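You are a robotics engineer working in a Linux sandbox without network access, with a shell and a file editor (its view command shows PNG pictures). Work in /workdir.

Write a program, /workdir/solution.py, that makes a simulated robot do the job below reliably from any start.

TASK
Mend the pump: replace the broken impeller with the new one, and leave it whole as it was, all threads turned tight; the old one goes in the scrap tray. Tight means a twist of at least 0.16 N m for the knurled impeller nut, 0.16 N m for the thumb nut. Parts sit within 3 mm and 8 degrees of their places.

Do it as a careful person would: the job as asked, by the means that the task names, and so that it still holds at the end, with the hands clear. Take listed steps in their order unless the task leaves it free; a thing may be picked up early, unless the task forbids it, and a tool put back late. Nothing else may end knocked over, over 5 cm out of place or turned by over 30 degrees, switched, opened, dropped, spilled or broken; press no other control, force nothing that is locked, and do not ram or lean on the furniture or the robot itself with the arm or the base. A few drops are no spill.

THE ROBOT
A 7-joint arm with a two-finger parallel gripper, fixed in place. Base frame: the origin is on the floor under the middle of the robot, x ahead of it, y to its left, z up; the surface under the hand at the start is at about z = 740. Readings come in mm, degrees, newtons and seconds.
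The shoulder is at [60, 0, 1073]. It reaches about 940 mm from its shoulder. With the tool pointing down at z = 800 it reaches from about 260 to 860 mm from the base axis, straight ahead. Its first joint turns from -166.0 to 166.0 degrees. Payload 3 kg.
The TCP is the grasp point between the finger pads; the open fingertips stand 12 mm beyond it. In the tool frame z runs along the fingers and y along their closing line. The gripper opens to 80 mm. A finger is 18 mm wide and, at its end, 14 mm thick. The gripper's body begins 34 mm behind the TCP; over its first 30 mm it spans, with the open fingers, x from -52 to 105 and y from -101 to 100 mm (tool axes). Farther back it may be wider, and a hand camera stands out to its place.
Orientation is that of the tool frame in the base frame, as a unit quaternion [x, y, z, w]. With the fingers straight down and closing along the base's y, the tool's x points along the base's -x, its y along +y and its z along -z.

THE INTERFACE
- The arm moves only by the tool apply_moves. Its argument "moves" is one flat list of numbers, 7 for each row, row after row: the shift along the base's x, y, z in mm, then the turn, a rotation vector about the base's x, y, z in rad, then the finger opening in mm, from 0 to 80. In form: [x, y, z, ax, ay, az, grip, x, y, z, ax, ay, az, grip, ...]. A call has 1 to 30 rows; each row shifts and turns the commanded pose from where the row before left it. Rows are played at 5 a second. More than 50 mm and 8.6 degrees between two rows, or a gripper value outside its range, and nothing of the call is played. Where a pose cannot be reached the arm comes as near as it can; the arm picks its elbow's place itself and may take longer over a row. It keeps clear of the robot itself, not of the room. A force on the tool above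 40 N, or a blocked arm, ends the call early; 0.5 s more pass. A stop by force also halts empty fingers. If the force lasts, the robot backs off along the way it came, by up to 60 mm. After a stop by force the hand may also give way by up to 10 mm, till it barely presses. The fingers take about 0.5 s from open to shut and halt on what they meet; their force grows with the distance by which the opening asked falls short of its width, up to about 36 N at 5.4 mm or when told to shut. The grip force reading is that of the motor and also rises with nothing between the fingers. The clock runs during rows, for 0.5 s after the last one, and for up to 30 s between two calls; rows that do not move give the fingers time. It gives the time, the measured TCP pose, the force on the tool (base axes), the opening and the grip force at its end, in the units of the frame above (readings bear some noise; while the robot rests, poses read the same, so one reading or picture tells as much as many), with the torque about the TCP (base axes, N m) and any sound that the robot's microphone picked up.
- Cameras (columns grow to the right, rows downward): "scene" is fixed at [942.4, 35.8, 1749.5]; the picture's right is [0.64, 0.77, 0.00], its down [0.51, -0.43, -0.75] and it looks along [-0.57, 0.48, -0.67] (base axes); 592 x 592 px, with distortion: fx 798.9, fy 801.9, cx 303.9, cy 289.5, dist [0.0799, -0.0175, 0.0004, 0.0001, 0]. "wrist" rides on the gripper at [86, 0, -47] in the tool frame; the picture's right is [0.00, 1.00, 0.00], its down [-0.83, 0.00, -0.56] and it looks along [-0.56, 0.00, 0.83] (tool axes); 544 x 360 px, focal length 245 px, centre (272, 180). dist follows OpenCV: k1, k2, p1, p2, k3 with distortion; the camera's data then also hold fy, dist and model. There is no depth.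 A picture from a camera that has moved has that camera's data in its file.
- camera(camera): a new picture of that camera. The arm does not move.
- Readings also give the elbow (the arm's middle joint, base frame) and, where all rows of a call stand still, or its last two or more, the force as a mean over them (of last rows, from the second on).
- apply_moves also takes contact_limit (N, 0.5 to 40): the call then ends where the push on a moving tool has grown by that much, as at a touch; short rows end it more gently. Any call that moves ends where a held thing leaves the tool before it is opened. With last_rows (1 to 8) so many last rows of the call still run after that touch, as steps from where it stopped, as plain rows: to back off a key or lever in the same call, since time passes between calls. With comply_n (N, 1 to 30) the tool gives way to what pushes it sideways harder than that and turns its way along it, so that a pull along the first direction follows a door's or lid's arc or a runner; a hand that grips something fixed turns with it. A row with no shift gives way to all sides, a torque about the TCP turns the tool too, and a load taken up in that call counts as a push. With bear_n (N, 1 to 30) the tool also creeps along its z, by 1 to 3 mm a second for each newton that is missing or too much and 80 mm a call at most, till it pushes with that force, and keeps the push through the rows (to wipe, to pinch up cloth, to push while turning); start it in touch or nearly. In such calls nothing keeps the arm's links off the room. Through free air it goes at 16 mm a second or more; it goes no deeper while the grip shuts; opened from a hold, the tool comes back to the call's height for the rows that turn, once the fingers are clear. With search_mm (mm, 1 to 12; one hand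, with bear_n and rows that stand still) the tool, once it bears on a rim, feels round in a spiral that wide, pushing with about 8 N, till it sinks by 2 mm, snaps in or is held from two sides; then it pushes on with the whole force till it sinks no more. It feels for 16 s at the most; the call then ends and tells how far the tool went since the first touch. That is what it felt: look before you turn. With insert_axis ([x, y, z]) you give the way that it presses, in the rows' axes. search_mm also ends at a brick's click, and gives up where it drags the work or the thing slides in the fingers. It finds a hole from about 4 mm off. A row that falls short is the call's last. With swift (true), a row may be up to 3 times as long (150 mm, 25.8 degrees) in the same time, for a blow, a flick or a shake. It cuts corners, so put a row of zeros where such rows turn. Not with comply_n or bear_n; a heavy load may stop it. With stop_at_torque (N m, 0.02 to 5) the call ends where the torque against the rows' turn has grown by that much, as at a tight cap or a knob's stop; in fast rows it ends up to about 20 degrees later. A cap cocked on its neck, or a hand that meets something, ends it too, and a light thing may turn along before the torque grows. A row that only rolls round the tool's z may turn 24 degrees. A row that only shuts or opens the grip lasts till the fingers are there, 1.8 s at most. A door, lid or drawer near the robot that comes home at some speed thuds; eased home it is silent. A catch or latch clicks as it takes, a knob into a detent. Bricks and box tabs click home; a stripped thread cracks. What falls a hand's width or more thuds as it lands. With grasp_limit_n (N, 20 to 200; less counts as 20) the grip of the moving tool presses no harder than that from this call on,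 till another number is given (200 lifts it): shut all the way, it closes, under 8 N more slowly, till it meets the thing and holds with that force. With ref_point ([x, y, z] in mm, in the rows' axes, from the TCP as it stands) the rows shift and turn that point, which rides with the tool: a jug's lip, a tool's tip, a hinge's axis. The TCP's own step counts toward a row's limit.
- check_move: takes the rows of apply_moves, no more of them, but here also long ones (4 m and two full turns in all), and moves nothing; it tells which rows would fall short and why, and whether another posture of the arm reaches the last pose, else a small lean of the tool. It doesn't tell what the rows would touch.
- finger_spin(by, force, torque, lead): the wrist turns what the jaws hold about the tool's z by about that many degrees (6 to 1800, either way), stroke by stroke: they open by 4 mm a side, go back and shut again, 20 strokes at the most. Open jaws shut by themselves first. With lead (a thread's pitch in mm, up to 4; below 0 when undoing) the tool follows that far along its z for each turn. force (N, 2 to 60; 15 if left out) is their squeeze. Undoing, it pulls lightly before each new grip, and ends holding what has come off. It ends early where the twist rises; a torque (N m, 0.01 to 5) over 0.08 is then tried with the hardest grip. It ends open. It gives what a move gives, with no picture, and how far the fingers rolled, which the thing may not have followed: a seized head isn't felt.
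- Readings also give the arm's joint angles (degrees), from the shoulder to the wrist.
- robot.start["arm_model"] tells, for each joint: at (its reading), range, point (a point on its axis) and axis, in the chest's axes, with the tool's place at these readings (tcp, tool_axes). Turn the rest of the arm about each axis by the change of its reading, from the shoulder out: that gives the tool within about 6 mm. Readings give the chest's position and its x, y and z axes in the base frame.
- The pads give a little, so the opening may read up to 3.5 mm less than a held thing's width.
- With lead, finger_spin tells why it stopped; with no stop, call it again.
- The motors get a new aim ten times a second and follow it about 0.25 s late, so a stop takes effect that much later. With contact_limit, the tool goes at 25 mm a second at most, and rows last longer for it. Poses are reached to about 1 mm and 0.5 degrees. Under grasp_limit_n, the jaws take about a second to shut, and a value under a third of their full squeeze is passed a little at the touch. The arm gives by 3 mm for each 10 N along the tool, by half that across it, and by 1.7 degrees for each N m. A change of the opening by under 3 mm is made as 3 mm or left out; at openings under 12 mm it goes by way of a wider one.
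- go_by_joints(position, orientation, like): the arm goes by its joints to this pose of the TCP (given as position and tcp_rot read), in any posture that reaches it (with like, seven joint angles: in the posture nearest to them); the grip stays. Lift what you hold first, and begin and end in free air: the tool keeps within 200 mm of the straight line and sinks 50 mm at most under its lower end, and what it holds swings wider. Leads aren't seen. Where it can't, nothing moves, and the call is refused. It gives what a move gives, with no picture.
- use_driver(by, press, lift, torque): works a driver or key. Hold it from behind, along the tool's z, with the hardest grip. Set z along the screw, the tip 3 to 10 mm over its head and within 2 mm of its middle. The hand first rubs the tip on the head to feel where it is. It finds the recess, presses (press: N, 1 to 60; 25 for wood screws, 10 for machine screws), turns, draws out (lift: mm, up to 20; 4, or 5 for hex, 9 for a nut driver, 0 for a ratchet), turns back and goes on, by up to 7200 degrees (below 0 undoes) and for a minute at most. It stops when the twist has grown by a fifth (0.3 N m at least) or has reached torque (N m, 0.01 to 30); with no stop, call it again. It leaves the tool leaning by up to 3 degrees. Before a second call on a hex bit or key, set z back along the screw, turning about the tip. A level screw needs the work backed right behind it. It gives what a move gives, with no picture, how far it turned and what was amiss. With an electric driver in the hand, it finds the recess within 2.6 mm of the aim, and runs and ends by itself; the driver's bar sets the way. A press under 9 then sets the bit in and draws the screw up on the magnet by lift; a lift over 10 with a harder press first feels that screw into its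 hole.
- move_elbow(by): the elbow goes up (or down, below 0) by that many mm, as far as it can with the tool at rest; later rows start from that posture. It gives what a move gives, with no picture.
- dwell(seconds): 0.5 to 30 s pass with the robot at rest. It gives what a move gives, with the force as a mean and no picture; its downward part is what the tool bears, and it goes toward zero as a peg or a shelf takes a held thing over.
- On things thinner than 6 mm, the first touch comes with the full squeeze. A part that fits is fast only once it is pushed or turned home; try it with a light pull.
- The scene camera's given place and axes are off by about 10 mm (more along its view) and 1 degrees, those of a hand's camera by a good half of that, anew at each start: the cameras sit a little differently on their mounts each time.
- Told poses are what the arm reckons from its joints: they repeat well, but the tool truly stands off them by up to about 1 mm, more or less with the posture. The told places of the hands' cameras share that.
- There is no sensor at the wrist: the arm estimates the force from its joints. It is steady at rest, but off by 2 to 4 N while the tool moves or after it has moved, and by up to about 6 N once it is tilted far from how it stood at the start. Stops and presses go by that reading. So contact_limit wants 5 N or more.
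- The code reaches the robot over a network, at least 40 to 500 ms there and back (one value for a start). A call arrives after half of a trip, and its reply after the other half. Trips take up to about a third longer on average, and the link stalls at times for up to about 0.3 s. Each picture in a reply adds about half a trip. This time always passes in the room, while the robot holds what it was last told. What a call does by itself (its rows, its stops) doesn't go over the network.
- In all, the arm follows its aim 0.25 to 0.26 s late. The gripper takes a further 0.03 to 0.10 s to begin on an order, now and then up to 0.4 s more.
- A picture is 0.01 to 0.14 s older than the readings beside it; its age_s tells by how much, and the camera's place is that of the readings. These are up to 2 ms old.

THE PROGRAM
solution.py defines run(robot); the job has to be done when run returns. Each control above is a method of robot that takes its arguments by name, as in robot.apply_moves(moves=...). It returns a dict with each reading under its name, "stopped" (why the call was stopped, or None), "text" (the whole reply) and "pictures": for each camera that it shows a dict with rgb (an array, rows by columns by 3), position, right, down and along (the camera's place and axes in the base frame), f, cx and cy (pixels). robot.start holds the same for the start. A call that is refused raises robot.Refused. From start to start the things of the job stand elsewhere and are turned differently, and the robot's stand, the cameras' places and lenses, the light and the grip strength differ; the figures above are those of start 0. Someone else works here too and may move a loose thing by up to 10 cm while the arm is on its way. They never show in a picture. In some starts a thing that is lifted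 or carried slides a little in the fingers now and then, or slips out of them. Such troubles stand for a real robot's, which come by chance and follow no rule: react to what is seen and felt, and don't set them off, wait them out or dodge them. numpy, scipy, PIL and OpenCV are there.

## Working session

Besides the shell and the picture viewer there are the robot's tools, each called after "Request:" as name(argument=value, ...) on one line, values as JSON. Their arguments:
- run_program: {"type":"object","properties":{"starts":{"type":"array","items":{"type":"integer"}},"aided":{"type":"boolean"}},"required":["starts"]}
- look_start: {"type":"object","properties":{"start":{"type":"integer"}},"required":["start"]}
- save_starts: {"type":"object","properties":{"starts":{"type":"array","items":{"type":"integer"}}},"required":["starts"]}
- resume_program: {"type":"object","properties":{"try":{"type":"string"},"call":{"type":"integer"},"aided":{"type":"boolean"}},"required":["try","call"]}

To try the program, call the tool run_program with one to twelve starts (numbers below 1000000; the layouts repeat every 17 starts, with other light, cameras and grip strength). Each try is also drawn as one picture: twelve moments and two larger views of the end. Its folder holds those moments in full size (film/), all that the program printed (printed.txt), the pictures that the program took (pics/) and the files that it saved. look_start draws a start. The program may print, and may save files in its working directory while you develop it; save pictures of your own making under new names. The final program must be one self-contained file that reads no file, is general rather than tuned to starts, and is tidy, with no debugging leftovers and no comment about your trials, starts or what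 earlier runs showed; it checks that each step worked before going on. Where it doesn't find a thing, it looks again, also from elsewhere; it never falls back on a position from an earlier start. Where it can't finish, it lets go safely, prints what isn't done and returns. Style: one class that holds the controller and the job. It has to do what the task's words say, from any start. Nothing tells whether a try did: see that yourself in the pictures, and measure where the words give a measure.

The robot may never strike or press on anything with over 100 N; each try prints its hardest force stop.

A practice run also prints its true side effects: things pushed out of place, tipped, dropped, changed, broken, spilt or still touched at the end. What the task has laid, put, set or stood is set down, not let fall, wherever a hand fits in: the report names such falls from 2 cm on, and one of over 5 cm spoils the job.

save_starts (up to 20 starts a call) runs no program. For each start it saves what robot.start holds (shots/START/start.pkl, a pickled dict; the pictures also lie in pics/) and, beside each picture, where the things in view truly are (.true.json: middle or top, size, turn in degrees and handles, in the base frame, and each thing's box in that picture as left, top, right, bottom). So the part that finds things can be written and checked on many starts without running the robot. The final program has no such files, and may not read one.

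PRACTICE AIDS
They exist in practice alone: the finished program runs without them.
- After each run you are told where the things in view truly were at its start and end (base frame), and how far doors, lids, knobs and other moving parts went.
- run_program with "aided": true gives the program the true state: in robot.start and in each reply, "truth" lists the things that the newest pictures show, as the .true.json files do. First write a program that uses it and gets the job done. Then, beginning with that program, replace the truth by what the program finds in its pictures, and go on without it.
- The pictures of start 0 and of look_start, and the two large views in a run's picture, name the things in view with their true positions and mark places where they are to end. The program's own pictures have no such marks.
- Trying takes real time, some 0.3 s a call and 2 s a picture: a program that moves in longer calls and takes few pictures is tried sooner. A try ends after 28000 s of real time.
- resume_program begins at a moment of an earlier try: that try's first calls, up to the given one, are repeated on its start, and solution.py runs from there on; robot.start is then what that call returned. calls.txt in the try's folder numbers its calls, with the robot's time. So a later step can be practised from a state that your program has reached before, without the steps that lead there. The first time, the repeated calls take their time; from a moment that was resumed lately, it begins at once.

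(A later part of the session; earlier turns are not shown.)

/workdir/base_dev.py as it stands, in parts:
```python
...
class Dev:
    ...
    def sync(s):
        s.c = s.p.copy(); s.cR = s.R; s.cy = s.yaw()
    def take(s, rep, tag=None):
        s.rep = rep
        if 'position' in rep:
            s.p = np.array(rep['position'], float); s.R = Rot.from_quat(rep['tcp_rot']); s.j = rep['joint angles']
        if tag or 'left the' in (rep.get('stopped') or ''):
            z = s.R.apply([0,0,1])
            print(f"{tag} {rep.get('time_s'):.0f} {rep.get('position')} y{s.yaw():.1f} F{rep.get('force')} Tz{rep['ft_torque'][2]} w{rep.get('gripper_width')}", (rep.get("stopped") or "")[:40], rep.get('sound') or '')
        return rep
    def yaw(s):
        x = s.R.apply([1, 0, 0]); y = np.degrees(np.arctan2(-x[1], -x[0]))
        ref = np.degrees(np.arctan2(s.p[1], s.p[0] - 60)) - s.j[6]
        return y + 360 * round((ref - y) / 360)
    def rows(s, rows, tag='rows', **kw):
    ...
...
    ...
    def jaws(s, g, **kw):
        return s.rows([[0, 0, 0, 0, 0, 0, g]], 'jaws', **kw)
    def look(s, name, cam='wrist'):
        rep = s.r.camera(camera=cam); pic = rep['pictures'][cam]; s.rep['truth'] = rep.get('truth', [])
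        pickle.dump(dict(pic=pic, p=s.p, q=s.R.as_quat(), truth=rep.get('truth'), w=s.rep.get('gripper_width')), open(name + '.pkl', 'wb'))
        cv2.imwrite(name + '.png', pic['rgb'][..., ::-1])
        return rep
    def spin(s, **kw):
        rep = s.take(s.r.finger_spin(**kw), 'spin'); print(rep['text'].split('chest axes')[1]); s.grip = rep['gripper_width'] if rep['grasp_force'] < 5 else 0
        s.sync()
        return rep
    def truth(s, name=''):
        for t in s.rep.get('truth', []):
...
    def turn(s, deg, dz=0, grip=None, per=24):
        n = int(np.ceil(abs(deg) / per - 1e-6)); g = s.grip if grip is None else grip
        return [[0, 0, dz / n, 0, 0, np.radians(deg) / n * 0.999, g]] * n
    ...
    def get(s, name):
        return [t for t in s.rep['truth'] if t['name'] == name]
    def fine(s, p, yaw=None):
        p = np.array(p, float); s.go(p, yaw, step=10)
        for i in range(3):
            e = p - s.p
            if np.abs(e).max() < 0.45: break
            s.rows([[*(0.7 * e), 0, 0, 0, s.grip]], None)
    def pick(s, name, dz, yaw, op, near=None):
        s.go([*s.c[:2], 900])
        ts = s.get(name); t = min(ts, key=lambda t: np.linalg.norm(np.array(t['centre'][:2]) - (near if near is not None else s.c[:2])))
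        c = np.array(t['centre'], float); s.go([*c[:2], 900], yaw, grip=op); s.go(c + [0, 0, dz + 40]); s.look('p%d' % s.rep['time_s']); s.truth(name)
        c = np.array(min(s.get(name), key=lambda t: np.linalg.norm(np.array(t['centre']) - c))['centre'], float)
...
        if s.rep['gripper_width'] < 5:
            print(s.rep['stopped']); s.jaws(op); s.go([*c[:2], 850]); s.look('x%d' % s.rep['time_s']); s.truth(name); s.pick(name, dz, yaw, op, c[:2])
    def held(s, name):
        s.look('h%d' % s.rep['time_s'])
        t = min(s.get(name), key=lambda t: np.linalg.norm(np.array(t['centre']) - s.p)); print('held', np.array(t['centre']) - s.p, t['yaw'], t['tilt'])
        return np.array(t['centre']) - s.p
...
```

```bash
cd /workdir; ls; cat base_dev.py; cat mk.sh; cat solution.py | tail -60; ls runs
```

```text
base_dev.py
grid.py
mk.sh
pics
runs
shots
solution.py
start0
v
import numpy as np, cv2, pickle
from scipy.spatial.transform import Rotation as Rot

def down(yaw):
    return Rot.from_euler('z', yaw, degrees=True) * Rot.from_quat([0, 1, 0, 0])

class Dev:
    def __init__(s, robot):
        s.r = robot; s.grip = 80.0; s.take(robot.start); s.sync()
        if robot.start.get('gripper_width', 80) < 79: s.grip = robot.start['gripper_width'] if robot.start['grasp_force'] < 5 else 0
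    def sync(s):
        s.c = s.p.copy(); s.cR = s.R; s.cy = s.yaw()
    def take(s, rep, tag=None):
        s.rep = rep
        if 'position' in rep:
            s.p = np.array(rep['position'], float); s.R = Rot.from_quat(rep['tcp_rot']); s.j = rep['joint angles']
        if tag or 'left the' in (rep.get('stopped') or ''):
            z = s.R.apply([0,0,1])
            print(f"{tag} {rep.get('time_s'):.0f} {rep.get('position')} y{s.yaw():.1f} F{rep.get('force')} Tz{rep['ft_torque'][2]} w{rep.get('gripper_width')}", (rep.get("stopped") or "")[:40], rep.get('sound') or '')
        return rep
    def yaw(s):
        x = s.R.apply([1, 0, 0]); y = np.degrees(np.arctan2(-x[1], -x[0]))
        ref = np.degrees(np.arctan2(s.p[1], s.p[0] - 60)) - s.j[6]
        return y + 360 * round((ref - y) / 360)
    def rows(s, rows, tag='rows', **kw):
        s.grip = rows[-1][6]
        rep = s.take(s.r.apply_moves(moves=[float(v) for r in rows for v in r], **kw), tag)
        if rep['stopped'] or 'bear_n' in kw or 'comply_n' in kw: s.sync()
        else:
            for r in rows:
                s.c = s.c + r[:3]; s.cR = Rot.from_rotvec(r[3:6]) * s.cR; s.cy += np.degrees(r[5])
            if np.linalg.norm(s.c - s.p) > 4 and np.linalg.norm(rep['force']) < 4: print('SHORT', rep['text'].split('chest axes')[1][50:]); s.sync()
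            elif np.linalg.norm(rep['force']) < 4: s.c += 0.3 * (s.p - s.c)
        return rep
    def go(s, p=None, yaw=None, grip=None, step=40, tag=None, **kw):
        if grip is not None: s.grip = grip
        p = s.c if p is None else np.array(p, float)
        yaw = s.cy if yaw is None else yaw
        rv = (down(s.cy) * s.cR.inv()).as_rotvec() + [0, 0, np.radians(yaw - s.cy)]; d = p - s.c
        n = int(max(1, np.ceil(np.linalg.norm(d) / step), np.ceil(np.degrees(np.linalg.norm(rv)) / 8)))
        row = list(d / n) + list(rv / n) + [s.grip]
        while n:
            k = min(n, 30); n -= k
            s.rows([row] * k, tag, **kw)
            if s.rep['stopped']: break
        return s.rep
    def jaws(s, g, **kw):
        return s.rows([[0, 0, 0, 0, 0, 0, g]], 'jaws', **kw)
    def look(s, name, cam='wrist'):
        rep = s.r.camera(camera=cam); pic = rep['pictures'][cam]; s.rep['truth'] = rep.get('truth', [])
        pickle.dump(dict(pic=pic, p=s.p, q=s.R.as_quat(), truth=rep.get('truth'), w=s.rep.get('gripper_width')), open(name + '.pkl', 'wb'))
        cv2.imwrite(name + '.png', pic['rgb'][..., ::-1])
        return rep
    def spin(s, **kw):
        rep = s.take(s.r.finger_spin(**kw), 'spin'); print(rep['text'].split('chest axes')[1]); s.grip = rep['gripper_width'] if rep['grasp_force'] < 5 else 0
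        s.sync()
        return rep
    def truth(s, name=''):
        for t in s.rep.get('truth', []):
            if name in t['name']: print('   ', t['name'], t.get('centre'), t['yaw'], t.get('tilt'))
    def turn(s, deg, dz=0, grip=None, per=24):
        n = int(np.ceil(abs(deg) / per - 1e-6)); g = s.grip if grip is None else grip
        return [[0, 0, dz / n, 0, 0, np.radians(deg) / n * 0.999, g]] * n
    def unscrew(s, xy, z, op, first=9, lead=1.0):
        s.go([*xy, z + 45], 30, grip=op); s.go([*xy, z], 30, step=10)
        for i in range(18):
            s.rows([[0,0,0,0,0,0,0]] + s.turn(192, lead * 192/360, 0), 'fwd')
            if i >= first:
                z0 = s.p[2]
                s.rows([[0,0,3.5,0,0,0,0],[0,0,0,0,0,0,0]], 'pull')
                if s.p[2] - z0 > 1.7: break
                s.rows([[0,0,-3.5,0,0,0,0]], None)
            s.rows([[0,0,0,0,0,0,op]] + s.turn(-192, 0, op), 'back')
        s.go(s.c + [0,0,25], step=5)
    def park(s, xy, z0, yaw=90, op=40):
        s.go([*s.c[:2], 920]); s.go([*xy, 920], yaw); s.go([*xy, z0], yaw)
        s.go([*xy, z0 - 35], yaw, step=2, contact_limit=6)
        s.jaws(op); s.go([*xy, 900])
    def get(s, name):
        return [t for t in s.rep['truth'] if t['name'] == name]
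    def fine(s, p, yaw=None):
        p = np.array(p, float); s.go(p, yaw, step=10)
        for i in range(3):
            e = p - s.p
            if np.abs(e).max() < 0.45: break
            s.rows([[*(0.7 * e), 0, 0, 0, s.grip]], None)
    def pick(s, name, dz, yaw, op, near=None):
        s.go([*s.c[:2], 900])
        ts = s.get(name); t = min(ts, key=lambda t: np.linalg.norm(np.array(t['centre'][:2]) - (near if near is not None else s.c[:2])))
        c = np.array(t['centre'], float); s.go([*c[:2], 900], yaw, grip=op); s.go(c + [0, 0, dz + 40]); s.look('p%d' % s.rep['time_s']); s.truth(name)
        c = np.array(min(s.get(name), key=lambda t: np.linalg.norm(np.array(t['centre']) - c))['centre'], float)
        s.fine(c + [0, 0, dz]); s.jaws(0); s.look('g%d' % s.rep['time_s']); s.go([*c[:2], 900], step=25, tag='up')
        if s.rep['gripper_width'] < 5:
            print(s.rep['stopped']); s.jaws(op); s.go([*c[:2], 850]); s.look('x%d' % s.rep['time_s']); s.truth(name); s.pick(name, dz, yaw, op, c[:2])
    def held(s, name):
        s.look('h%d' % s.rep['time_s'])
        t = min(s.get(name), key=lambda t: np.linalg.norm(np.array(t['centre']) - s.p)); print('held', np.array(t['centre']) - s.p, t['yaw'], t['tilt'])
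        return np.array(t['centre']) - s.p
    def screw(s, name, op, n):
        for i in range(n):
            s.rows([[0,0,0,0,0,0,0]] + s.turn(-192, -192/360, 0), 'fwd')
            if i in (1,):
                s.rows([[0,0,5,0,0,0,0],[0,0,0,0,0,0,0]], 'pull'); s.rows([[0,0,-5,0,0,0,0]], None)
            s.rows([[0,0,0,0,0,0,op]] + s.turn(192, 0, op), None)
            if i % 2 == 0 or i > n - 4:
                s.look('s%d' % s.rep['time_s']); t = min(s.get(name), key=lambda t: np.linalg.norm(np.array(t['centre']) - s.p)); print('    ', t['centre'], t['yaw'], t['tilt'])
#!/bin/bash
cat /workdir/base_dev.py - > /workdir/solution.py
            s.rows([[0,0,0,0,0,0,0]] + s.turn(192, lead * 192/360, 0), 'fwd')
            if i >= first:
                z0 = s.p[2]
                s.rows([[0,0,3.5,0,0,0,0],[0,0,0,0,0,0,0]], 'pull')
                if s.p[2] - z0 > 1.7: break
                s.rows([[0,0,-3.5,0,0,0,0]], None)
            s.rows([[0,0,0,0,0,0,op]] + s.turn(-192, 0, op), 'back')
        s.go(s.c + [0,0,25], step=5)
    def park(s, xy, z0, yaw=90, op=40):
        s.go([*s.c[:2], 920]); s.go([*xy, 920], yaw); s.go([*xy, z0], yaw)
        s.go([*xy, z0 - 35], yaw, step=2, contact_limit=6)
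        s.jaws(op); s.go([*xy, 900])
    def get(s, name):
        return [t for t in s.rep['truth'] if t['name'] == name]
    def fine(s, p, yaw=None):
        p = np.array(p, float); s.go(p, yaw, step=10)
        for i in range(3):
            e = p - s.p
            if np.abs(e).max() < 0.45: break
            s.rows([[*(0.7 * e), 0, 0, 0, s.grip]], None)
    def pick(s, name, dz, yaw, op, near=None):
        s.go([*s.c[:2], 900])
        ts = s.get(name); t = min(ts, key=lambda t: np.linalg.norm(np.array(t['centre'][:2]) - (near if near is not None else s.c[:2])))
        c = np.array(t['centre'], float); s.go([*c[:2], 900], yaw, grip=op); s.go(c + [0, 0, dz + 40]); s.look('p%d' % s.rep['time_s']); s.truth(name)
        c = np.array(min(s.get(name), key=lambda t: np.linalg.norm(np.array(t['centre']) - c))['centre'], float)
        s.fine(c + [0, 0, dz]); s.jaws(0); s.look('g%d' % s.rep['time_s']); s.go([*c[:2], 900], step=25, tag='up')
        if s.rep['gripper_width'] < 5:
            print(s.rep['stopped']); s.jaws(op); s.go([*c[:2], 850]); s.look('x%d' % s.rep['time_s']); s.truth(name); s.pick(name, dz, yaw, op, c[:2])
    def held(s, name):
        s.look('h%d' % s.rep['time_s'])
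        t = min(s.get(name), key=lambda t: np.linalg.norm(np.array(t['centre']) - s.p)); print('held', np.array(t['centre']) - s.p, t['yaw'], t['tilt'])
        return np.array(t['centre']) - s.p
    def screw(s, name, op, n):
        for i in range(n):
            s.rows([[0,0,0,0,0,0,0]] + s.turn(-192, -192/360, 0), 'fwd')
            if i in (1,):
                s.rows([[0,0,5,0,0,0,0],[0,0,0,0,0,0,0]], 'pull'); s.rows([[0,0,-5,0,0,0,0]], None)
            s.rows([[0,0,0,0,0,0,op]] + s.turn(192, 0, op), None)
            if i % 2 == 0 or i > n - 4:
                s.look('s%d' % s.rep['time_s']); t = min(s.get(name), key=lambda t: np.linalg.norm(np.array(t['centre']) - s.p)); print('    ', t['centre'], t['yaw'], t['tilt'])

def run(robot):
    d = Dev(robot); d.grip=36
    def trial(name, yaw, off, rows, **kw):
        d.go([200,665,860], grip=36); d.go([200,665,860], yaw); d.fine([200+off[0],665+off[1],814]); d.fine([200+off[0],665+off[1],812.6]); d.jaws(0); p0=d.p.copy(); w=d.rep['gripper_width']
        d.rows(rows, None, **kw); d.look('a'); z=d.get('new impeller')[0]['centre'][2]
        print(name, 'p0', p0, w, 'tcp+', round(d.p[2]-p0[2],1), 'imp+', z-800.5, 'slip', round(d.p[2]-p0[2]-z+800.5,1), d.rep['force'], (d.rep['stopped'] or '')[:30])
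        d.rows([[0,0,d.rep['force'][2]/2.5,0,0,0,0]], None); d.rows([[0,0,0,0,0,0,36]], None); d.sync()
        d.fine([200,665,z+13]); d.rows([[0,0,0,0,0,0,0]], None); d.go([200,665,800.5], step=2); 
        d.rows([[0,0,d.rep['force'][2]/2.5,0,0,0,0]], None); d.rows([[0,0,0,0,0,0,36]], None); print('   seat', d.p); d.sync()
    up=lambda dz,n,x=0,y=0,a=0:[[x,y,dz,0,0,a,0]]*n
    trial('slow',90,(0,0),up(1,22))
    trial('fast',90,(0,0),up(5.5,4))
    trial('ff+',90,(0,0),up(1,7,0.03,0.15)+up(1,15))
    trial('ff-',90,(0,0),up(1,7,-0.03,-0.15)+up(1,15))
    trial('wig',90,(0,0),[[0.8*np.cos(i*np.pi/2),0.8*np.sin(i*np.pi/2),1,0,0,0,0] for i in range(22)])
    trial('y150',150,(0,0),up(1,22))
    trial('y30',30,(0,0),up(1,22))
    trial('comply',90,(0,0),up(2,11),comply_n=1)
    trial('swift',90,(0,0),up(22,1))
002_start0
003_start0
004_start0
005_start0
006_start0
007_start0
008_start0
009_start0
010_start0
011_start0
012_start0
013_start0
014_start0
015_start0
```

View /workdir/start0/pics/000_scene.png

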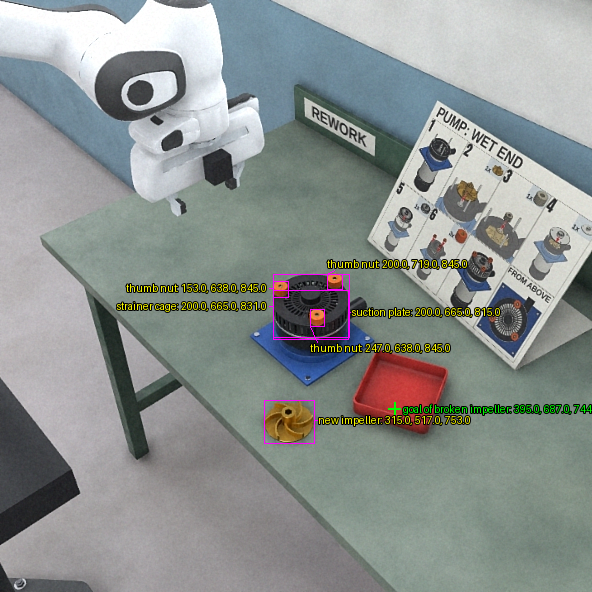

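```bash
cd /workdir; ./mk.sh <<'E'

def run(robot):
    d = Dev(robot); d.grip=36
    d.go([200,665,900]); d.look('a0'); d.truth()
    d.go([31,690,900],90); d.look('a1'); d.truth()
    name=[t['name'] for t in d.rep['truth'] if 'impeller nut' in t['name'] or 'knurl' in t['name']][0]
    d.pick(name, 6.5, 222, 40, np.array([31,690]))
    o=d.held(name)
    d.go([200,665,900],222); o=d.held(name)
    d.fine([200-o[0],665-o[1],850]); o=d.held(name); d.fine([200-o[0],665-o[1],845])
    d.go([*d.c[:2],825],step=1,contact_limit=5,tag='touch'); d.held(name); d.truth(name)
    for i in range(16):
        d.rows([[0,0,0,0,0,0,0]] + d.turn(-192, -1.25*192/360, 0), 'fwd')
        if i in (1,):
            d.rows([[0,0,5,0,0,0,0],[0,0,0,0,0,0,0]], 'pull'); d.rows([[0,0,-5,0,0,0,0]], None)
        d.rows([[0,0,0,0,0,0,32]] + d.turn(192, 0, 32), None)
        d.look('s%d' % i); d.truth(name)
E
```

```text
(no output)
```

Request:
resume_program(try="014_start0", call=311, aided=true)

```text
start 0: the program ran to its end; ended at 748 s after 73 calls; force stops 1, the hardest at 40 N; side effects: none; picture: runs/016_start0/film.png
truly, at the start (base frame, mm): new impeller middle [315.0, 517.0, 753.0], turned 45.0 degrees; suction plate middle [200.0, 665.0, 815.0], turned 0.0 degrees; strainer cage middle [200.0, 665.0, 831.0], turned 0.0 degrees; thumb nut middle [200.0, 719.0, 845.0], turned 0.0 degrees; thumb nut middle [153.0, 638.0, 845.0], turned 0.0 degrees; thumb nut middle [247.0, 638.0, 845.0], turned 0.0 degrees; scrap top [395.0, 687.0, 744.0], turned -63.0 degrees
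truly, at the end (base frame, mm): new impeller middle [200.0, 665.0, 800.0], turned -7.0 degrees; suction plate middle [-240.0, 660.0, 749.0], turned 0.0 degrees; strainer cage middle [-99.0, 641.0, 761.0], turned 0.0 degrees; knurled impeller nut middle [200.0, 665.0, 821.0], turned 3.0 degrees; thumb nut middle [30.0, 641.0, 747.0], turned 21.0 degrees; broken impeller middle [396.0, 688.0, 757.0], turned 0.0 degrees; scrap top [395.0, 687.0, 744.0], turned -63.0 degrees; scrap tray middle [395.0, 687.0, 755.0], turned -63.0 degrees; leaflet middle [288.0, 994.0, 873.0], turned -8.0 degrees
0.9, 690.0, 753.1] y221.9 F[0.2, -0.3, 3.9] Tz0.03 w21.8  
up 646 [31.1, 689.4, 900.9] y221.9 F[-0.4, 0.9, -0.2] Tz0.01 w21.8  
held [ 0.9  0.6 -5.9] 15.0 0
held [ 1.6 -0.5 -6.1] 15.0 0
held [ 0.2  0.1 -6. ] 15.0 0
touch 655 [199.4, 665.5, 834.6] y221.9 F[-1.5, -0.7, 2.5] Tz0.07 w21.8 stopped in row 13: the force on the tool 
held [ 0.6 -0.5 -6.6] 15.0 0
    knurled impeller nut [200.0, 665.0, 828.0] 15.0 0
fwd 658 [199.3, 665.3, 834.0] y29.8 F[-5.7, 2.1, 0.4] Tz-0.04 w21.8  
    knurled impeller nut [200.0, 665.0, 828.0] -178.0 0
fwd 664 [199.4, 665.3, 833.7] y29.7 F[-3.7, 1.6, 0.3] Tz0.04 w22.1  
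pull 665 [199.4, 665.3, 833.7] y29.7 F[-3.4, 5.2, -7.4] Tz0.02 w22.1  
    knurled impeller nut [200.0, 665.0, 827.0] -10.0 0
fwd 672 [199.5, 665.2, 832.3] y30.0 F[-2.9, 0.6, 1.7] Tz-0.05 w22.1  
    knurled impeller nut [200.0, 665.0, 826.0] 157.0 0
fwd 678 [199.5, 665.3, 831.4] y29.7 F[-2.7, 2.6, 2.3] Tz0.0 w21.8  
    knurled impeller nut [200.0, 665.0, 826.0] -34.0 0
fwd 683 [199.2, 665.3, 831.2] y29.7 F[-2.6, 2.5, 0.8] Tz-0.07 w21.8  
    knurled impeller nut [200.0, 665.0, 825.0] 134.0 0
fwd 689 [199.5, 665.3, 829.8] y29.7 F[-3.1, 1.5, 0.2] Tz0.2 w22.1  
    knurled impeller nut [200.0, 665.0, 824.0] -58.0 0
fwd 694 [199.1, 665.0, 829.3] y29.8 F[-2.8, 1.7, 1.4] Tz0.02 w22.1  
    knurled impeller nut [200.0, 665.0, 824.0] 109.0 0
fwd 701 [199.7, 665.4, 828.6] y29.8 F[-3.6, 3.5, 1.4] Tz0.07 w21.8  
    knurled impeller nut [200.0, 665.0, 823.0] -83.0 0
fwd 707 [199.5, 665.4, 827.5] y29.8 F[-5.3, 2.3, 1.3] Tz0.04 w22.1  
    knurled impeller nut [200.0, 665.0, 822.0] 86.0 0
fwd 714 [199.3, 665.4, 826.9] y29.8 F[-3.4, 4.3, 3.1] Tz0.06 w22.1  
    knurled impeller nut [200.0, 665.0, 822.0] -106.0 0
fwd 719 [199.1, 665.2, 826.7] y29.7 F[-1.8, 1.0, 3.8] Tz0.05 w22.1  
    knurled impeller nut [200.0, 665.0, 821.0] 62.0 0
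fwd 724 [199.4, 665.4, 825.0] y30.3 F[-1.8, 2.6, -0.4] Tz0.05 w22.4  
    knurled impeller nut [200.0, 665.0, 821.0] 9.0 0
fwd 730 [199.6, 665.5, 824.7] y30.1 F[-3.5, 2.2, 0.8] Tz-0.09 w22.4  
    knurled impeller nut [200.0, 665.0, 821.0] 9.0 0
fwd 736 [199.2, 665.3, 823.4] y30.3 F[-4.2, 0.2, 1.1] Tz0.09 w22.4  
    knurled impeller nut [200.0, 665.0, 821.0] 9.0 0
fwd 742 [199.1, 665.1, 822.9] y30.6 F[-3.2, 1.8, 2.0] Tz0.35 w22.8  
    knurled impeller nut [200.0, 665.0, 821.0] 3.0 0
fwd 745 [199.5, 665.4, 823.0] y221.9 F[-1.8, 0.3, 0.8] Tz0.04 w22.8 stopped in row 1: the force on the tool  
    knurled impeller nut [200.0, 665.0, 821.0] 3.0 0
```

```bash
cd /workdir; tail -50 runs/016_start0/calls.txt | cut -c1-150; head -30 runs/016_start0/printed.txt | cut -c1-160
```

```text
335 657.6 s apply_moves
336 660.9 s apply_moves
337 661.0 s camera
338 663.8 s apply_moves
339 664.8 s apply_moves
340 665.6 s apply_moves
341 669.1 s apply_moves
342 669.3 s camera
343 672.0 s apply_moves
344 674.4 s apply_moves
345 674.5 s camera
346 677.5 s apply_moves
347 680.1 s apply_moves
348 680.2 s camera
349 683.0 s apply_moves
350 686.0 s apply_moves
351 686.2 s camera
352 688.9 s apply_moves
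353 691.5 s apply_moves
354 691.7 s camera
355 694.4 s apply_moves
356 698.0 s apply_moves
357 698.1 s camera
358 700.8 s apply_moves
359 704.3 s apply_moves
360 704.5 s camera
361 707.2 s apply_moves
362 710.7 s apply_moves
363 710.8 s camera
364 713.5 s apply_moves
365 716.2 s apply_moves
366 716.3 s camera
367 719.0 s apply_moves
368 721.7 s apply_moves
369 721.8 s camera
370 724.5 s apply_moves
371 727.2 s apply_moves
372 727.4 s camera
373 730.1 s apply_moves
374 732.8 s apply_moves
375 733.0 s camera
376 735.7 s apply_moves
377 738.5 s apply_moves
378 738.7 s camera
379 741.5 s apply_moves
380 743.9 s apply_moves
381 744.0 s camera
382 745.0 s apply_moves
383 747.7 s apply_moves
384 747.8 s camera
    new impeller [200.0, 665.0, 801.0] 0.0 1
    suction plate [-240.0, 660.0, 749.0] 0.0 0
    strainer cage [-99.0, 641.0, 761.0] 0.0 0
    knurled impeller nut [31.0, 690.0, 747.0] 15.0 0
    thumb nut [30.0, 641.0, 747.0] 21.0 0
    thumb nut [30.0, 540.0, 747.0] 179.0 0
    thumb nut [31.0, 590.0, 747.0] 15.0 0
    broken impeller [396.0, 688.0, 757.0] 0.0 0
    scrap None -63.0 None
    scrap tray [395.0, 687.0, 755.0] -63.0 0
    leaflet [288.0, 994.0, 873.0] -8.0 0
    new impeller [200.0, 665.0, 801.0] 0.0 1
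    suction plate [-240.0, 660.0, 749.0] 0.0 0
    strainer cage [-99.0, 641.0, 761.0] 0.0 0
    knurled impeller nut [31.0, 690.0, 747.0] 15.0 0
    thumb nut [30.0, 641.0, 747.0] 21.0 0
    thumb nut [30.0, 540.0, 747.0] 179.0 0
    thumb nut [31.0, 590.0, 747.0] 15.0 0
    broken impeller [396.0, 688.0, 757.0] 0.0 0
    scrap None -63.0 None
    scrap tray [395.0, 687.0, 755.0] -63.0 0
    leaflet [288.0, 994.0, 873.0] -8.0 0
    knurled impeller nut [31.0, 690.0, 747.0] 15.0 0
jaws 644 [30.9, 690.0, 753.1] y221.9 F[0.2, -0.3, 3.9] Tz0.03 w21.8  
up 646 [31.1, 689.4, 900.9] y221.9 F[-0.4, 0.9, -0.2] Tz0.01 w21.8  
held [ 0.9  0.6 -5.9] 15.0 0
held [ 1.6 -0.5 -6.1] 15.0 0
held [ 0.2  0.1 -6. ] 15.0 0
touch 655 [199.4, 665.5, 834.6] y221.9 F[-1.5, -0.7, 2.5] Tz0.07 w21.8 stopped in row 13: the force on the tool 
held [ 0.6 -0.5 -6.6] 15.0 0
```

View /workdir/runs/016_start0/film.png

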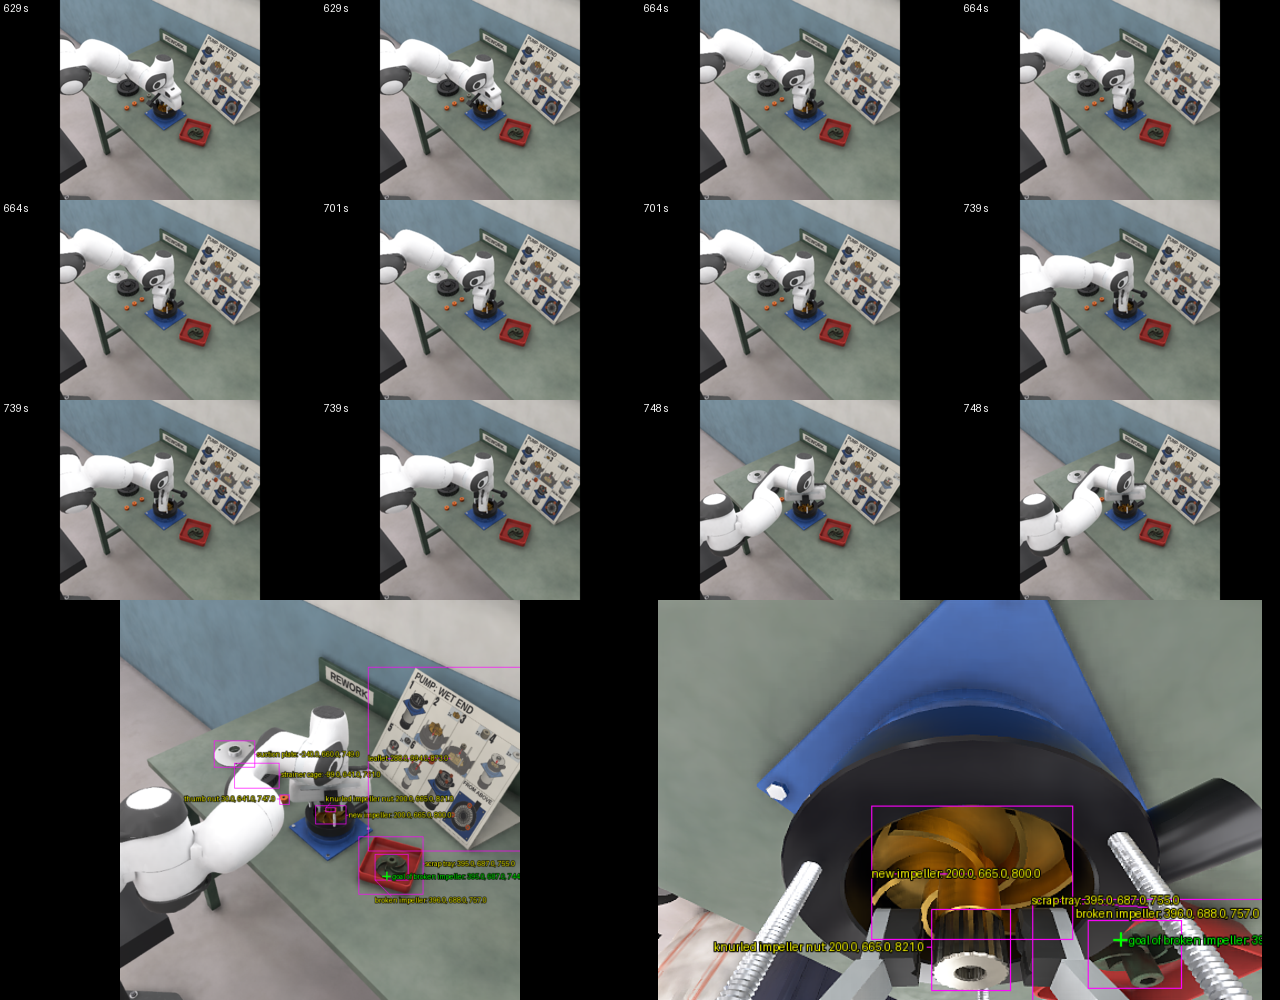

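```bash
cd /workdir; ./mk.sh <<'E'

def run(robot):
    d = Dev(robot); d.grip=32
    name='knurled'
    print(robot.start['text'][:900])
    r=d.take(robot.move_elbow(by=300)); print(r['text'][:900]); d.sync()
    d.go([199.5,665.3,827.5],222)
    d.jaws(0)
    for i in range(20):
        d.rows(d.turn(-9,0,0)+[[0]*7]*3,None); print(round(d.yaw(),1), d.rep['ft_torque'], d.rep['force'])
    d.look('a'); d.truth(name);d.truth('new imp')
    d.rows([[0,0,0,0,0,0,32]] + d.turn(180, 0, 32), None)
    d.spin(by=-200,force=60,torque=0.25,lead=1.25)
    d.look('b'); d.truth(name);d.truth('new imp'); print(d.rep['elbow'])
    d.spin(by=200,force=60,torque=0.25,lead=1.25)
    d.look('b'); d.truth(name);d.truth('new imp'); print(d.rep['elbow'])
E
```

```text
(no output)
```

Request:
resume_program(try="016_start0", call=368, aided=true)

```text
start 0: the program ran to its end; ended at 800 s after 29 calls; force stops 0; side effects: none; picture: runs/017_start0/film.png
truly, at the start (base frame, mm): new impeller middle [315.0, 517.0, 753.0], turned 45.0 degrees; suction plate middle [200.0, 665.0, 815.0], turned 0.0 degrees; strainer cage middle [200.0, 665.0, 831.0], turned 0.0 degrees; thumb nut middle [200.0, 719.0, 845.0], turned 0.0 degrees; thumb nut middle [153.0, 638.0, 845.0], turned 0.0 degrees; thumb nut middle [247.0, 638.0, 845.0], turned 0.0 degrees; scrap top [395.0, 687.0, 744.0], turned -63.0 degrees
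truly, at the end (base frame, mm): new impeller middle [200.0, 665.0, 800.0], turned -1.0 degrees; suction plate middle [-240.0, 660.0, 749.0], turned 0.0 degrees; strainer cage middle [-99.0, 641.0, 761.0], turned 0.0 degrees; knurled impeller nut middle [200.0, 665.0, 821.0], turned 12.0 degrees; thumb nut middle [30.0, 641.0, 747.0], turned 21.0 degrees; thumb nut middle [30.0, 540.0, 747.0], turned 179.0 degrees; thumb nut middle [31.0, 590.0, 747.0], turned 15.0 degrees; broken impeller middle [396.0, 688.0, 757.0], turned 0.0 degrees; scrap top [395.0, 687.0, 744.0], turned -63.0 degrees; scrap tray middle [395.0, 687.0, 755.0], turned -63.0 degrees; leaflet middle [288.0, 994.0, 873.0], turned -8.0 degrees
1]
force: [0.2, -1.0, 1.6]
ft_torque: [0.0, -0.16, 0.03]
gripper_width: 32.0
grasp_force: 0.0
joint angles: [42.0, 52.1, 43.5, 93.7, -43.7, 52.5, -120.0]
elbow: [235.1, 234.0, 1219.8]
joints allow a turn about the tool's z of: [290.0, -100.0]
chest position: [0.2, -0.0, 1073.1]
chest axes: [[1.0, 0.0, -0.0001], [0.0, 1.0, 0.0], [0.0001, 0.0, 1.0]]
time_s: 723.3
position: [198.6, 665.1, 825.8]
tcp_rot: [0.934, 0.358, 0.001, 0.0]
force: [-1.7, 0.5, 1.2]
ft_torque: [-0.1, -0.11, 0.06]
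gripper_width: 32.0
grasp_force: 0.0
joint angles: [67.4, 41.7, 12.3, 96.0, -12.0, 43.6, -136.6]
elbow: [147.8, 256.9, 1254.9]
out of reach, approached as far as the arm can: row 1
chest position: [-0.3, 0.1, 1073.1]
chest axes: [[1.0, 0.0, 0.0004], [0.0, 1.0, -0.0001], [-0.0004, 0.0001, 1.0]]
jaws 725 [199.7, 665.6, 828.1] y221.9 F[-2.9, 3.5, 1.5] Tz0.09 w21.8  
213.2 [-0.24, 0.04, 0.02] [-1.0, 3.8, 1.1]
203.9 [-0.27, -0.07, -0.04] [-2.5, 4.1, 1.9]
194.9 [-0.16, -0.08, 0.02] [-2.1, 3.8, 0.2]
185.8 [-0.2, -0.18, -0.03] [-3.3, 3.2, 1.0]
177.3 [0.09, -0.41, -0.05] [-5.9, -0.3, 2.1]
168.3 [-0.26, -0.13, 0.15] [-3.3, 1.6, -0.7]
159.2 [-0.24, -0.24, 0.13] [-2.4, -1.6, -0.3]
150.5 [-0.18, -0.21, 0.15] [-4.2, 0.6, 1.2]
141.1 [-0.27, -0.02, 0.09] [-0.8, -1.5, 0.6]
132.4 [-0.2, 0.06, 0.02] [-1.9, -2.9, 3.7]
123.4 [0.13, -0.17, 0.11] [-1.5, -3.3, -0.2]
114.4 [0.08, -0.19, 0.12] [-3.7, -3.1, 2.5]
105.8 [0.07, -0.15, 0.19] [-5.4, -3.4, 1.9]
96.3 [-0.09, -0.01, -0.08] [-4.4, -1.1, 3.2]
87.2 [-0.27, -0.08, 0.12] [-3.0, -0.3, 1.9]
78.6 [-0.04, -0.41, 0.16] [-4.6, 2.1, 0.9]
69.3 [-0.23, -0.28, 0.19] [-5.6, -1.6, 1.9]
60.6 [0.14, -0.16, 0.11] [-3.3, 2.0, 1.7]
51.1 [-0.05, 0.06, 0.09] [-2.3, 0.1, -0.7]
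42.2 [0.04, -0.02, -0.15] [-2.2, 0.4, -0.9]
    knurled impeller nut [200.0, 665.0, 821.0] 10.0 0
    new impeller [200.0, 665.0, 800.0] -1.0 0
spin 782 [199.8, 665.7, 827.9] y242.3 F[-2.6, 0.4, 2.0] Tz0.1 w35.0  
: [[1.0, 0.0, 0.0], [0.0, 1.0, 0.0], [0.0, 0.0, 1.0]]
fingers rolled: -200.0
strokes: 3
    knurled impeller nut [200.0, 665.0, 822.0] -149.0 0
    new impeller [200.0, 665.0, 800.0] -1.0 0
[198.0, 243.1, 1241.9]
spin 800 [199.2, 665.8, 826.9] y89.5 F[-1.0, -0.9, 1.1] Tz0.01 w35.0 the twist at the wrist rose to the torqu 
: [[1.0, 0.0, 0.0], [0.0, 1.0, 0.0], [0.0, 0.0, 1.0]]
fingers rolled: 169.0
strokes: 3
stopped: the twist at the wrist rose to the torque asked for
    knurled impeller nut [200.0, 665.0, 821.0] 12.0 0
    new impeller [200.0, 665.0, 800.0] -1.0 0
[133.9, 259.1, 1257.0]
```

```bash
cd /workdir; cat runs/017_start0/printed.txt | cut -c1-700
```

```text
time_s: 721.7
position: [200.2, 664.2, 825.4]
tcp_rot: [0.932, 0.362, 0.002, 0.001]
force: [0.2, -1.0, 1.6]
ft_torque: [0.0, -0.16, 0.03]
gripper_width: 32.0
grasp_force: 0.0
joint angles: [42.0, 52.1, 43.5, 93.7, -43.7, 52.5, -120.0]
elbow: [235.1, 234.0, 1219.8]
joints allow a turn about the tool's z of: [290.0, -100.0]
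chest position: [0.2, -0.0, 1073.1]
chest axes: [[1.0, 0.0, -0.0001], [0.0, 1.0, 0.0], [0.0001, 0.0, 1.0]]
time_s: 723.3
position: [198.6, 665.1, 825.8]
tcp_rot: [0.934, 0.358, 0.001, 0.0]
force: [-1.7, 0.5, 1.2]
ft_torque: [-0.1, -0.11, 0.06]
gripper_width: 32.0
grasp_force: 0.0
joint angles: [67.4, 41.7, 12.3, 96.0, -12.0, 43.6, -136.6]
elbow: [147.8, 256.9, 1254.9]
out of reach, approached as far as the arm can: row 1
chest position: [-0.3, 0.1, 1073.1]
chest axes: [[1.0, 0.0, 0.0004], [0.0, 1.0, -0.0001], [-0.0004, 0.0001, 1.0]]
jaws 725 [199.7, 665.6, 828.1] y221.9 F[-2.9, 3.5, 1.5] Tz0.09 w21.8  
213.2 [-0.24, 0.04, 0.02] [-1.0, 3.8, 1.1]
203.9 [-0.27, -0.07, -0.04] [-2.5, 4.1, 1.9]
194.9 [-0.16, -0.08, 0.02] [-2.1, 3.8, 0.2]
185.8 [-0.2, -0.18, -0.03] [-3.3, 3.2, 1.0]
177.3 [0.09, -0.41, -0.05] [-5.9, -0.3, 2.1]
168.3 [-0.26, -0.13, 0.15] [-3.3, 1.6, -0.7]
159.2 [-0.24, -0.24, 0.13] [-2.4, -1.6, -0.3]
150.5 [-0.18, -0.21, 0.15] [-4.2, 0.6, 1.2]
141.1 [-0.27, -0.02, 0.09] [-0.8, -1.5, 0.6]
132.4 [-0.2, 0.06, 0.02] [-1.9, -2.9, 3.7]
123.4 [0.13, -0.17, 0.11] [-1.5, -3.3, -0.2]
114.4 [0.08, -0.19, 0.12] [-3.7, -3.1, 2.5]
105.8 [0.07, -0.15, 0.19] [-5.4, -3.4, 1.9]
96.3 [-0.09, -0.01, -0.08] [-4.4, -1.1, 3.2]
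87.2 [-0.27, -0.08, 0.12] [-3.0, -0.3, 1.9]
78.6 [-0.04, -0.41, 0.16] [-4.6, 2.1, 0.9]
69.3 [-0.23, -0.28, 0.19] [-5.6, -1.6, 1.9]
60.6 [0.14, -0.16, 0.11] [-3.3, 2.0, 1.7]
51.1 [-0.05, 0.06, 0.09] [-2.3, 0.1, -0.7]
42.2 [0.04, -0.02, -0.15] [-2.2, 0.4, -0.9]
    knurled impeller nut [200.0, 665.0, 821.0] 10.0 0
    new impeller [200.0, 665.0, 800.0] -1.0 0
spin 782 [199.8, 665.7, 827.9] y242.3 F[-2.6, 0.4, 2.0] Tz0.1 w35.0  
: [[1.0, 0.0, 0.0], [0.0, 1.0, 0.0], [0.0, 0.0, 1.0]]
fingers rolled: -200.0
strokes: 3
    knurled impeller nut [200.0, 665.0, 822.0] -149.0 0
    new impeller [200.0, 665.0, 800.0] -1.0 0
[198.0, 243.1, 1241.9]
spin 800 [199.2, 665.8, 826.9] y89.5 F[-1.0, -0.9, 1.1] Tz0.01 w35.0 the twist at the wrist rose to the torqu 
: [[1.0, 0.0, 0.0], [0.0, 1.0, 0.0], [0.0, 0.0, 1.0]]
fingers rolled: 169.0
strokes: 3
stopped: the twist at the wrist rose to the torque asked for
    knurled impeller nut [200.0, 665.0, 821.0] 12.0 0
    new impeller [200.0, 665.0, 800.0] -1.0 0
[133.9, 259.1, 1257.0]
```

```bash
cd /workdir; ./mk.sh <<'E'

def run(robot):
    d = Dev(robot); d.grip=35
    d.go([200,665,900]); d.go([-240,660,900],90,grip=60); d.look('a0')
    for name,dz,seat in (('suction plate',9.5,824.5),('strainer cage',21.5,852.5)):
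        d.look('a1')
        d.pick(name, dz, 90, 60)
        o=d.held(name)
        d.go([*d.c[:2],920]);d.go([200,665,920],90); o=d.held(name)
        low = seat+850-(806 if 'plate' in name else 810)
        for off in ((3,0),(0,2.5),(2,0),(1.5,0),(1,0),(0,0)):
            d.fine([200-o[0]+off[0],665-o[1]+off[1],low+5]); 
            d.go([*d.c[:2],seat-8],step=2,contact_limit=6,tag='touch %s'%(off,)); d.held(name)
            if d.p[2]<seat+3: break
            d.go([*d.c[:2],low+5])
        d.jaws(60); d.go([*d.c[:2],920]); d.look('b'); d.truth(name)
        d.go([-99,641,920]); d.look('c')
    name='thumb nut'
    d.pick(name, 6.0, 222, 40, np.array([30,540]))
    o=d.held(name)
    d.go([200,719,900],222); o=d.held(name)
    d.fine([200-o[0]+1,719-o[1],870]); o=d.held(name)
    d.go([*d.c[:2],845],step=1,contact_limit=5,tag='touch'); d.held(name)
    for i in range(14):
        d.rows([[0,0,0,0,0,0,0]] + d.turn(-192, -1*192/360, 0), 'fwd', stop_at_torque=0.2)
        if i in (1,):
            d.rows([[0,0,5,0,0,0,0],[0,0,0,0,0,0,0]], 'pull'); d.rows([[0,0,-5,0,0,0,0]], None)
        d.rows([[0,0,0,0,0,0,34]] + d.turn(222-d.cy+0.01, 0, 34), None)
        d.look('s%d' % i); print([(t['centre'],t['yaw']) for t in d.get(name) if t['centre'][2]>800], d.rep['elbow'], d.j[0])
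E
```

```text
(no output)
```

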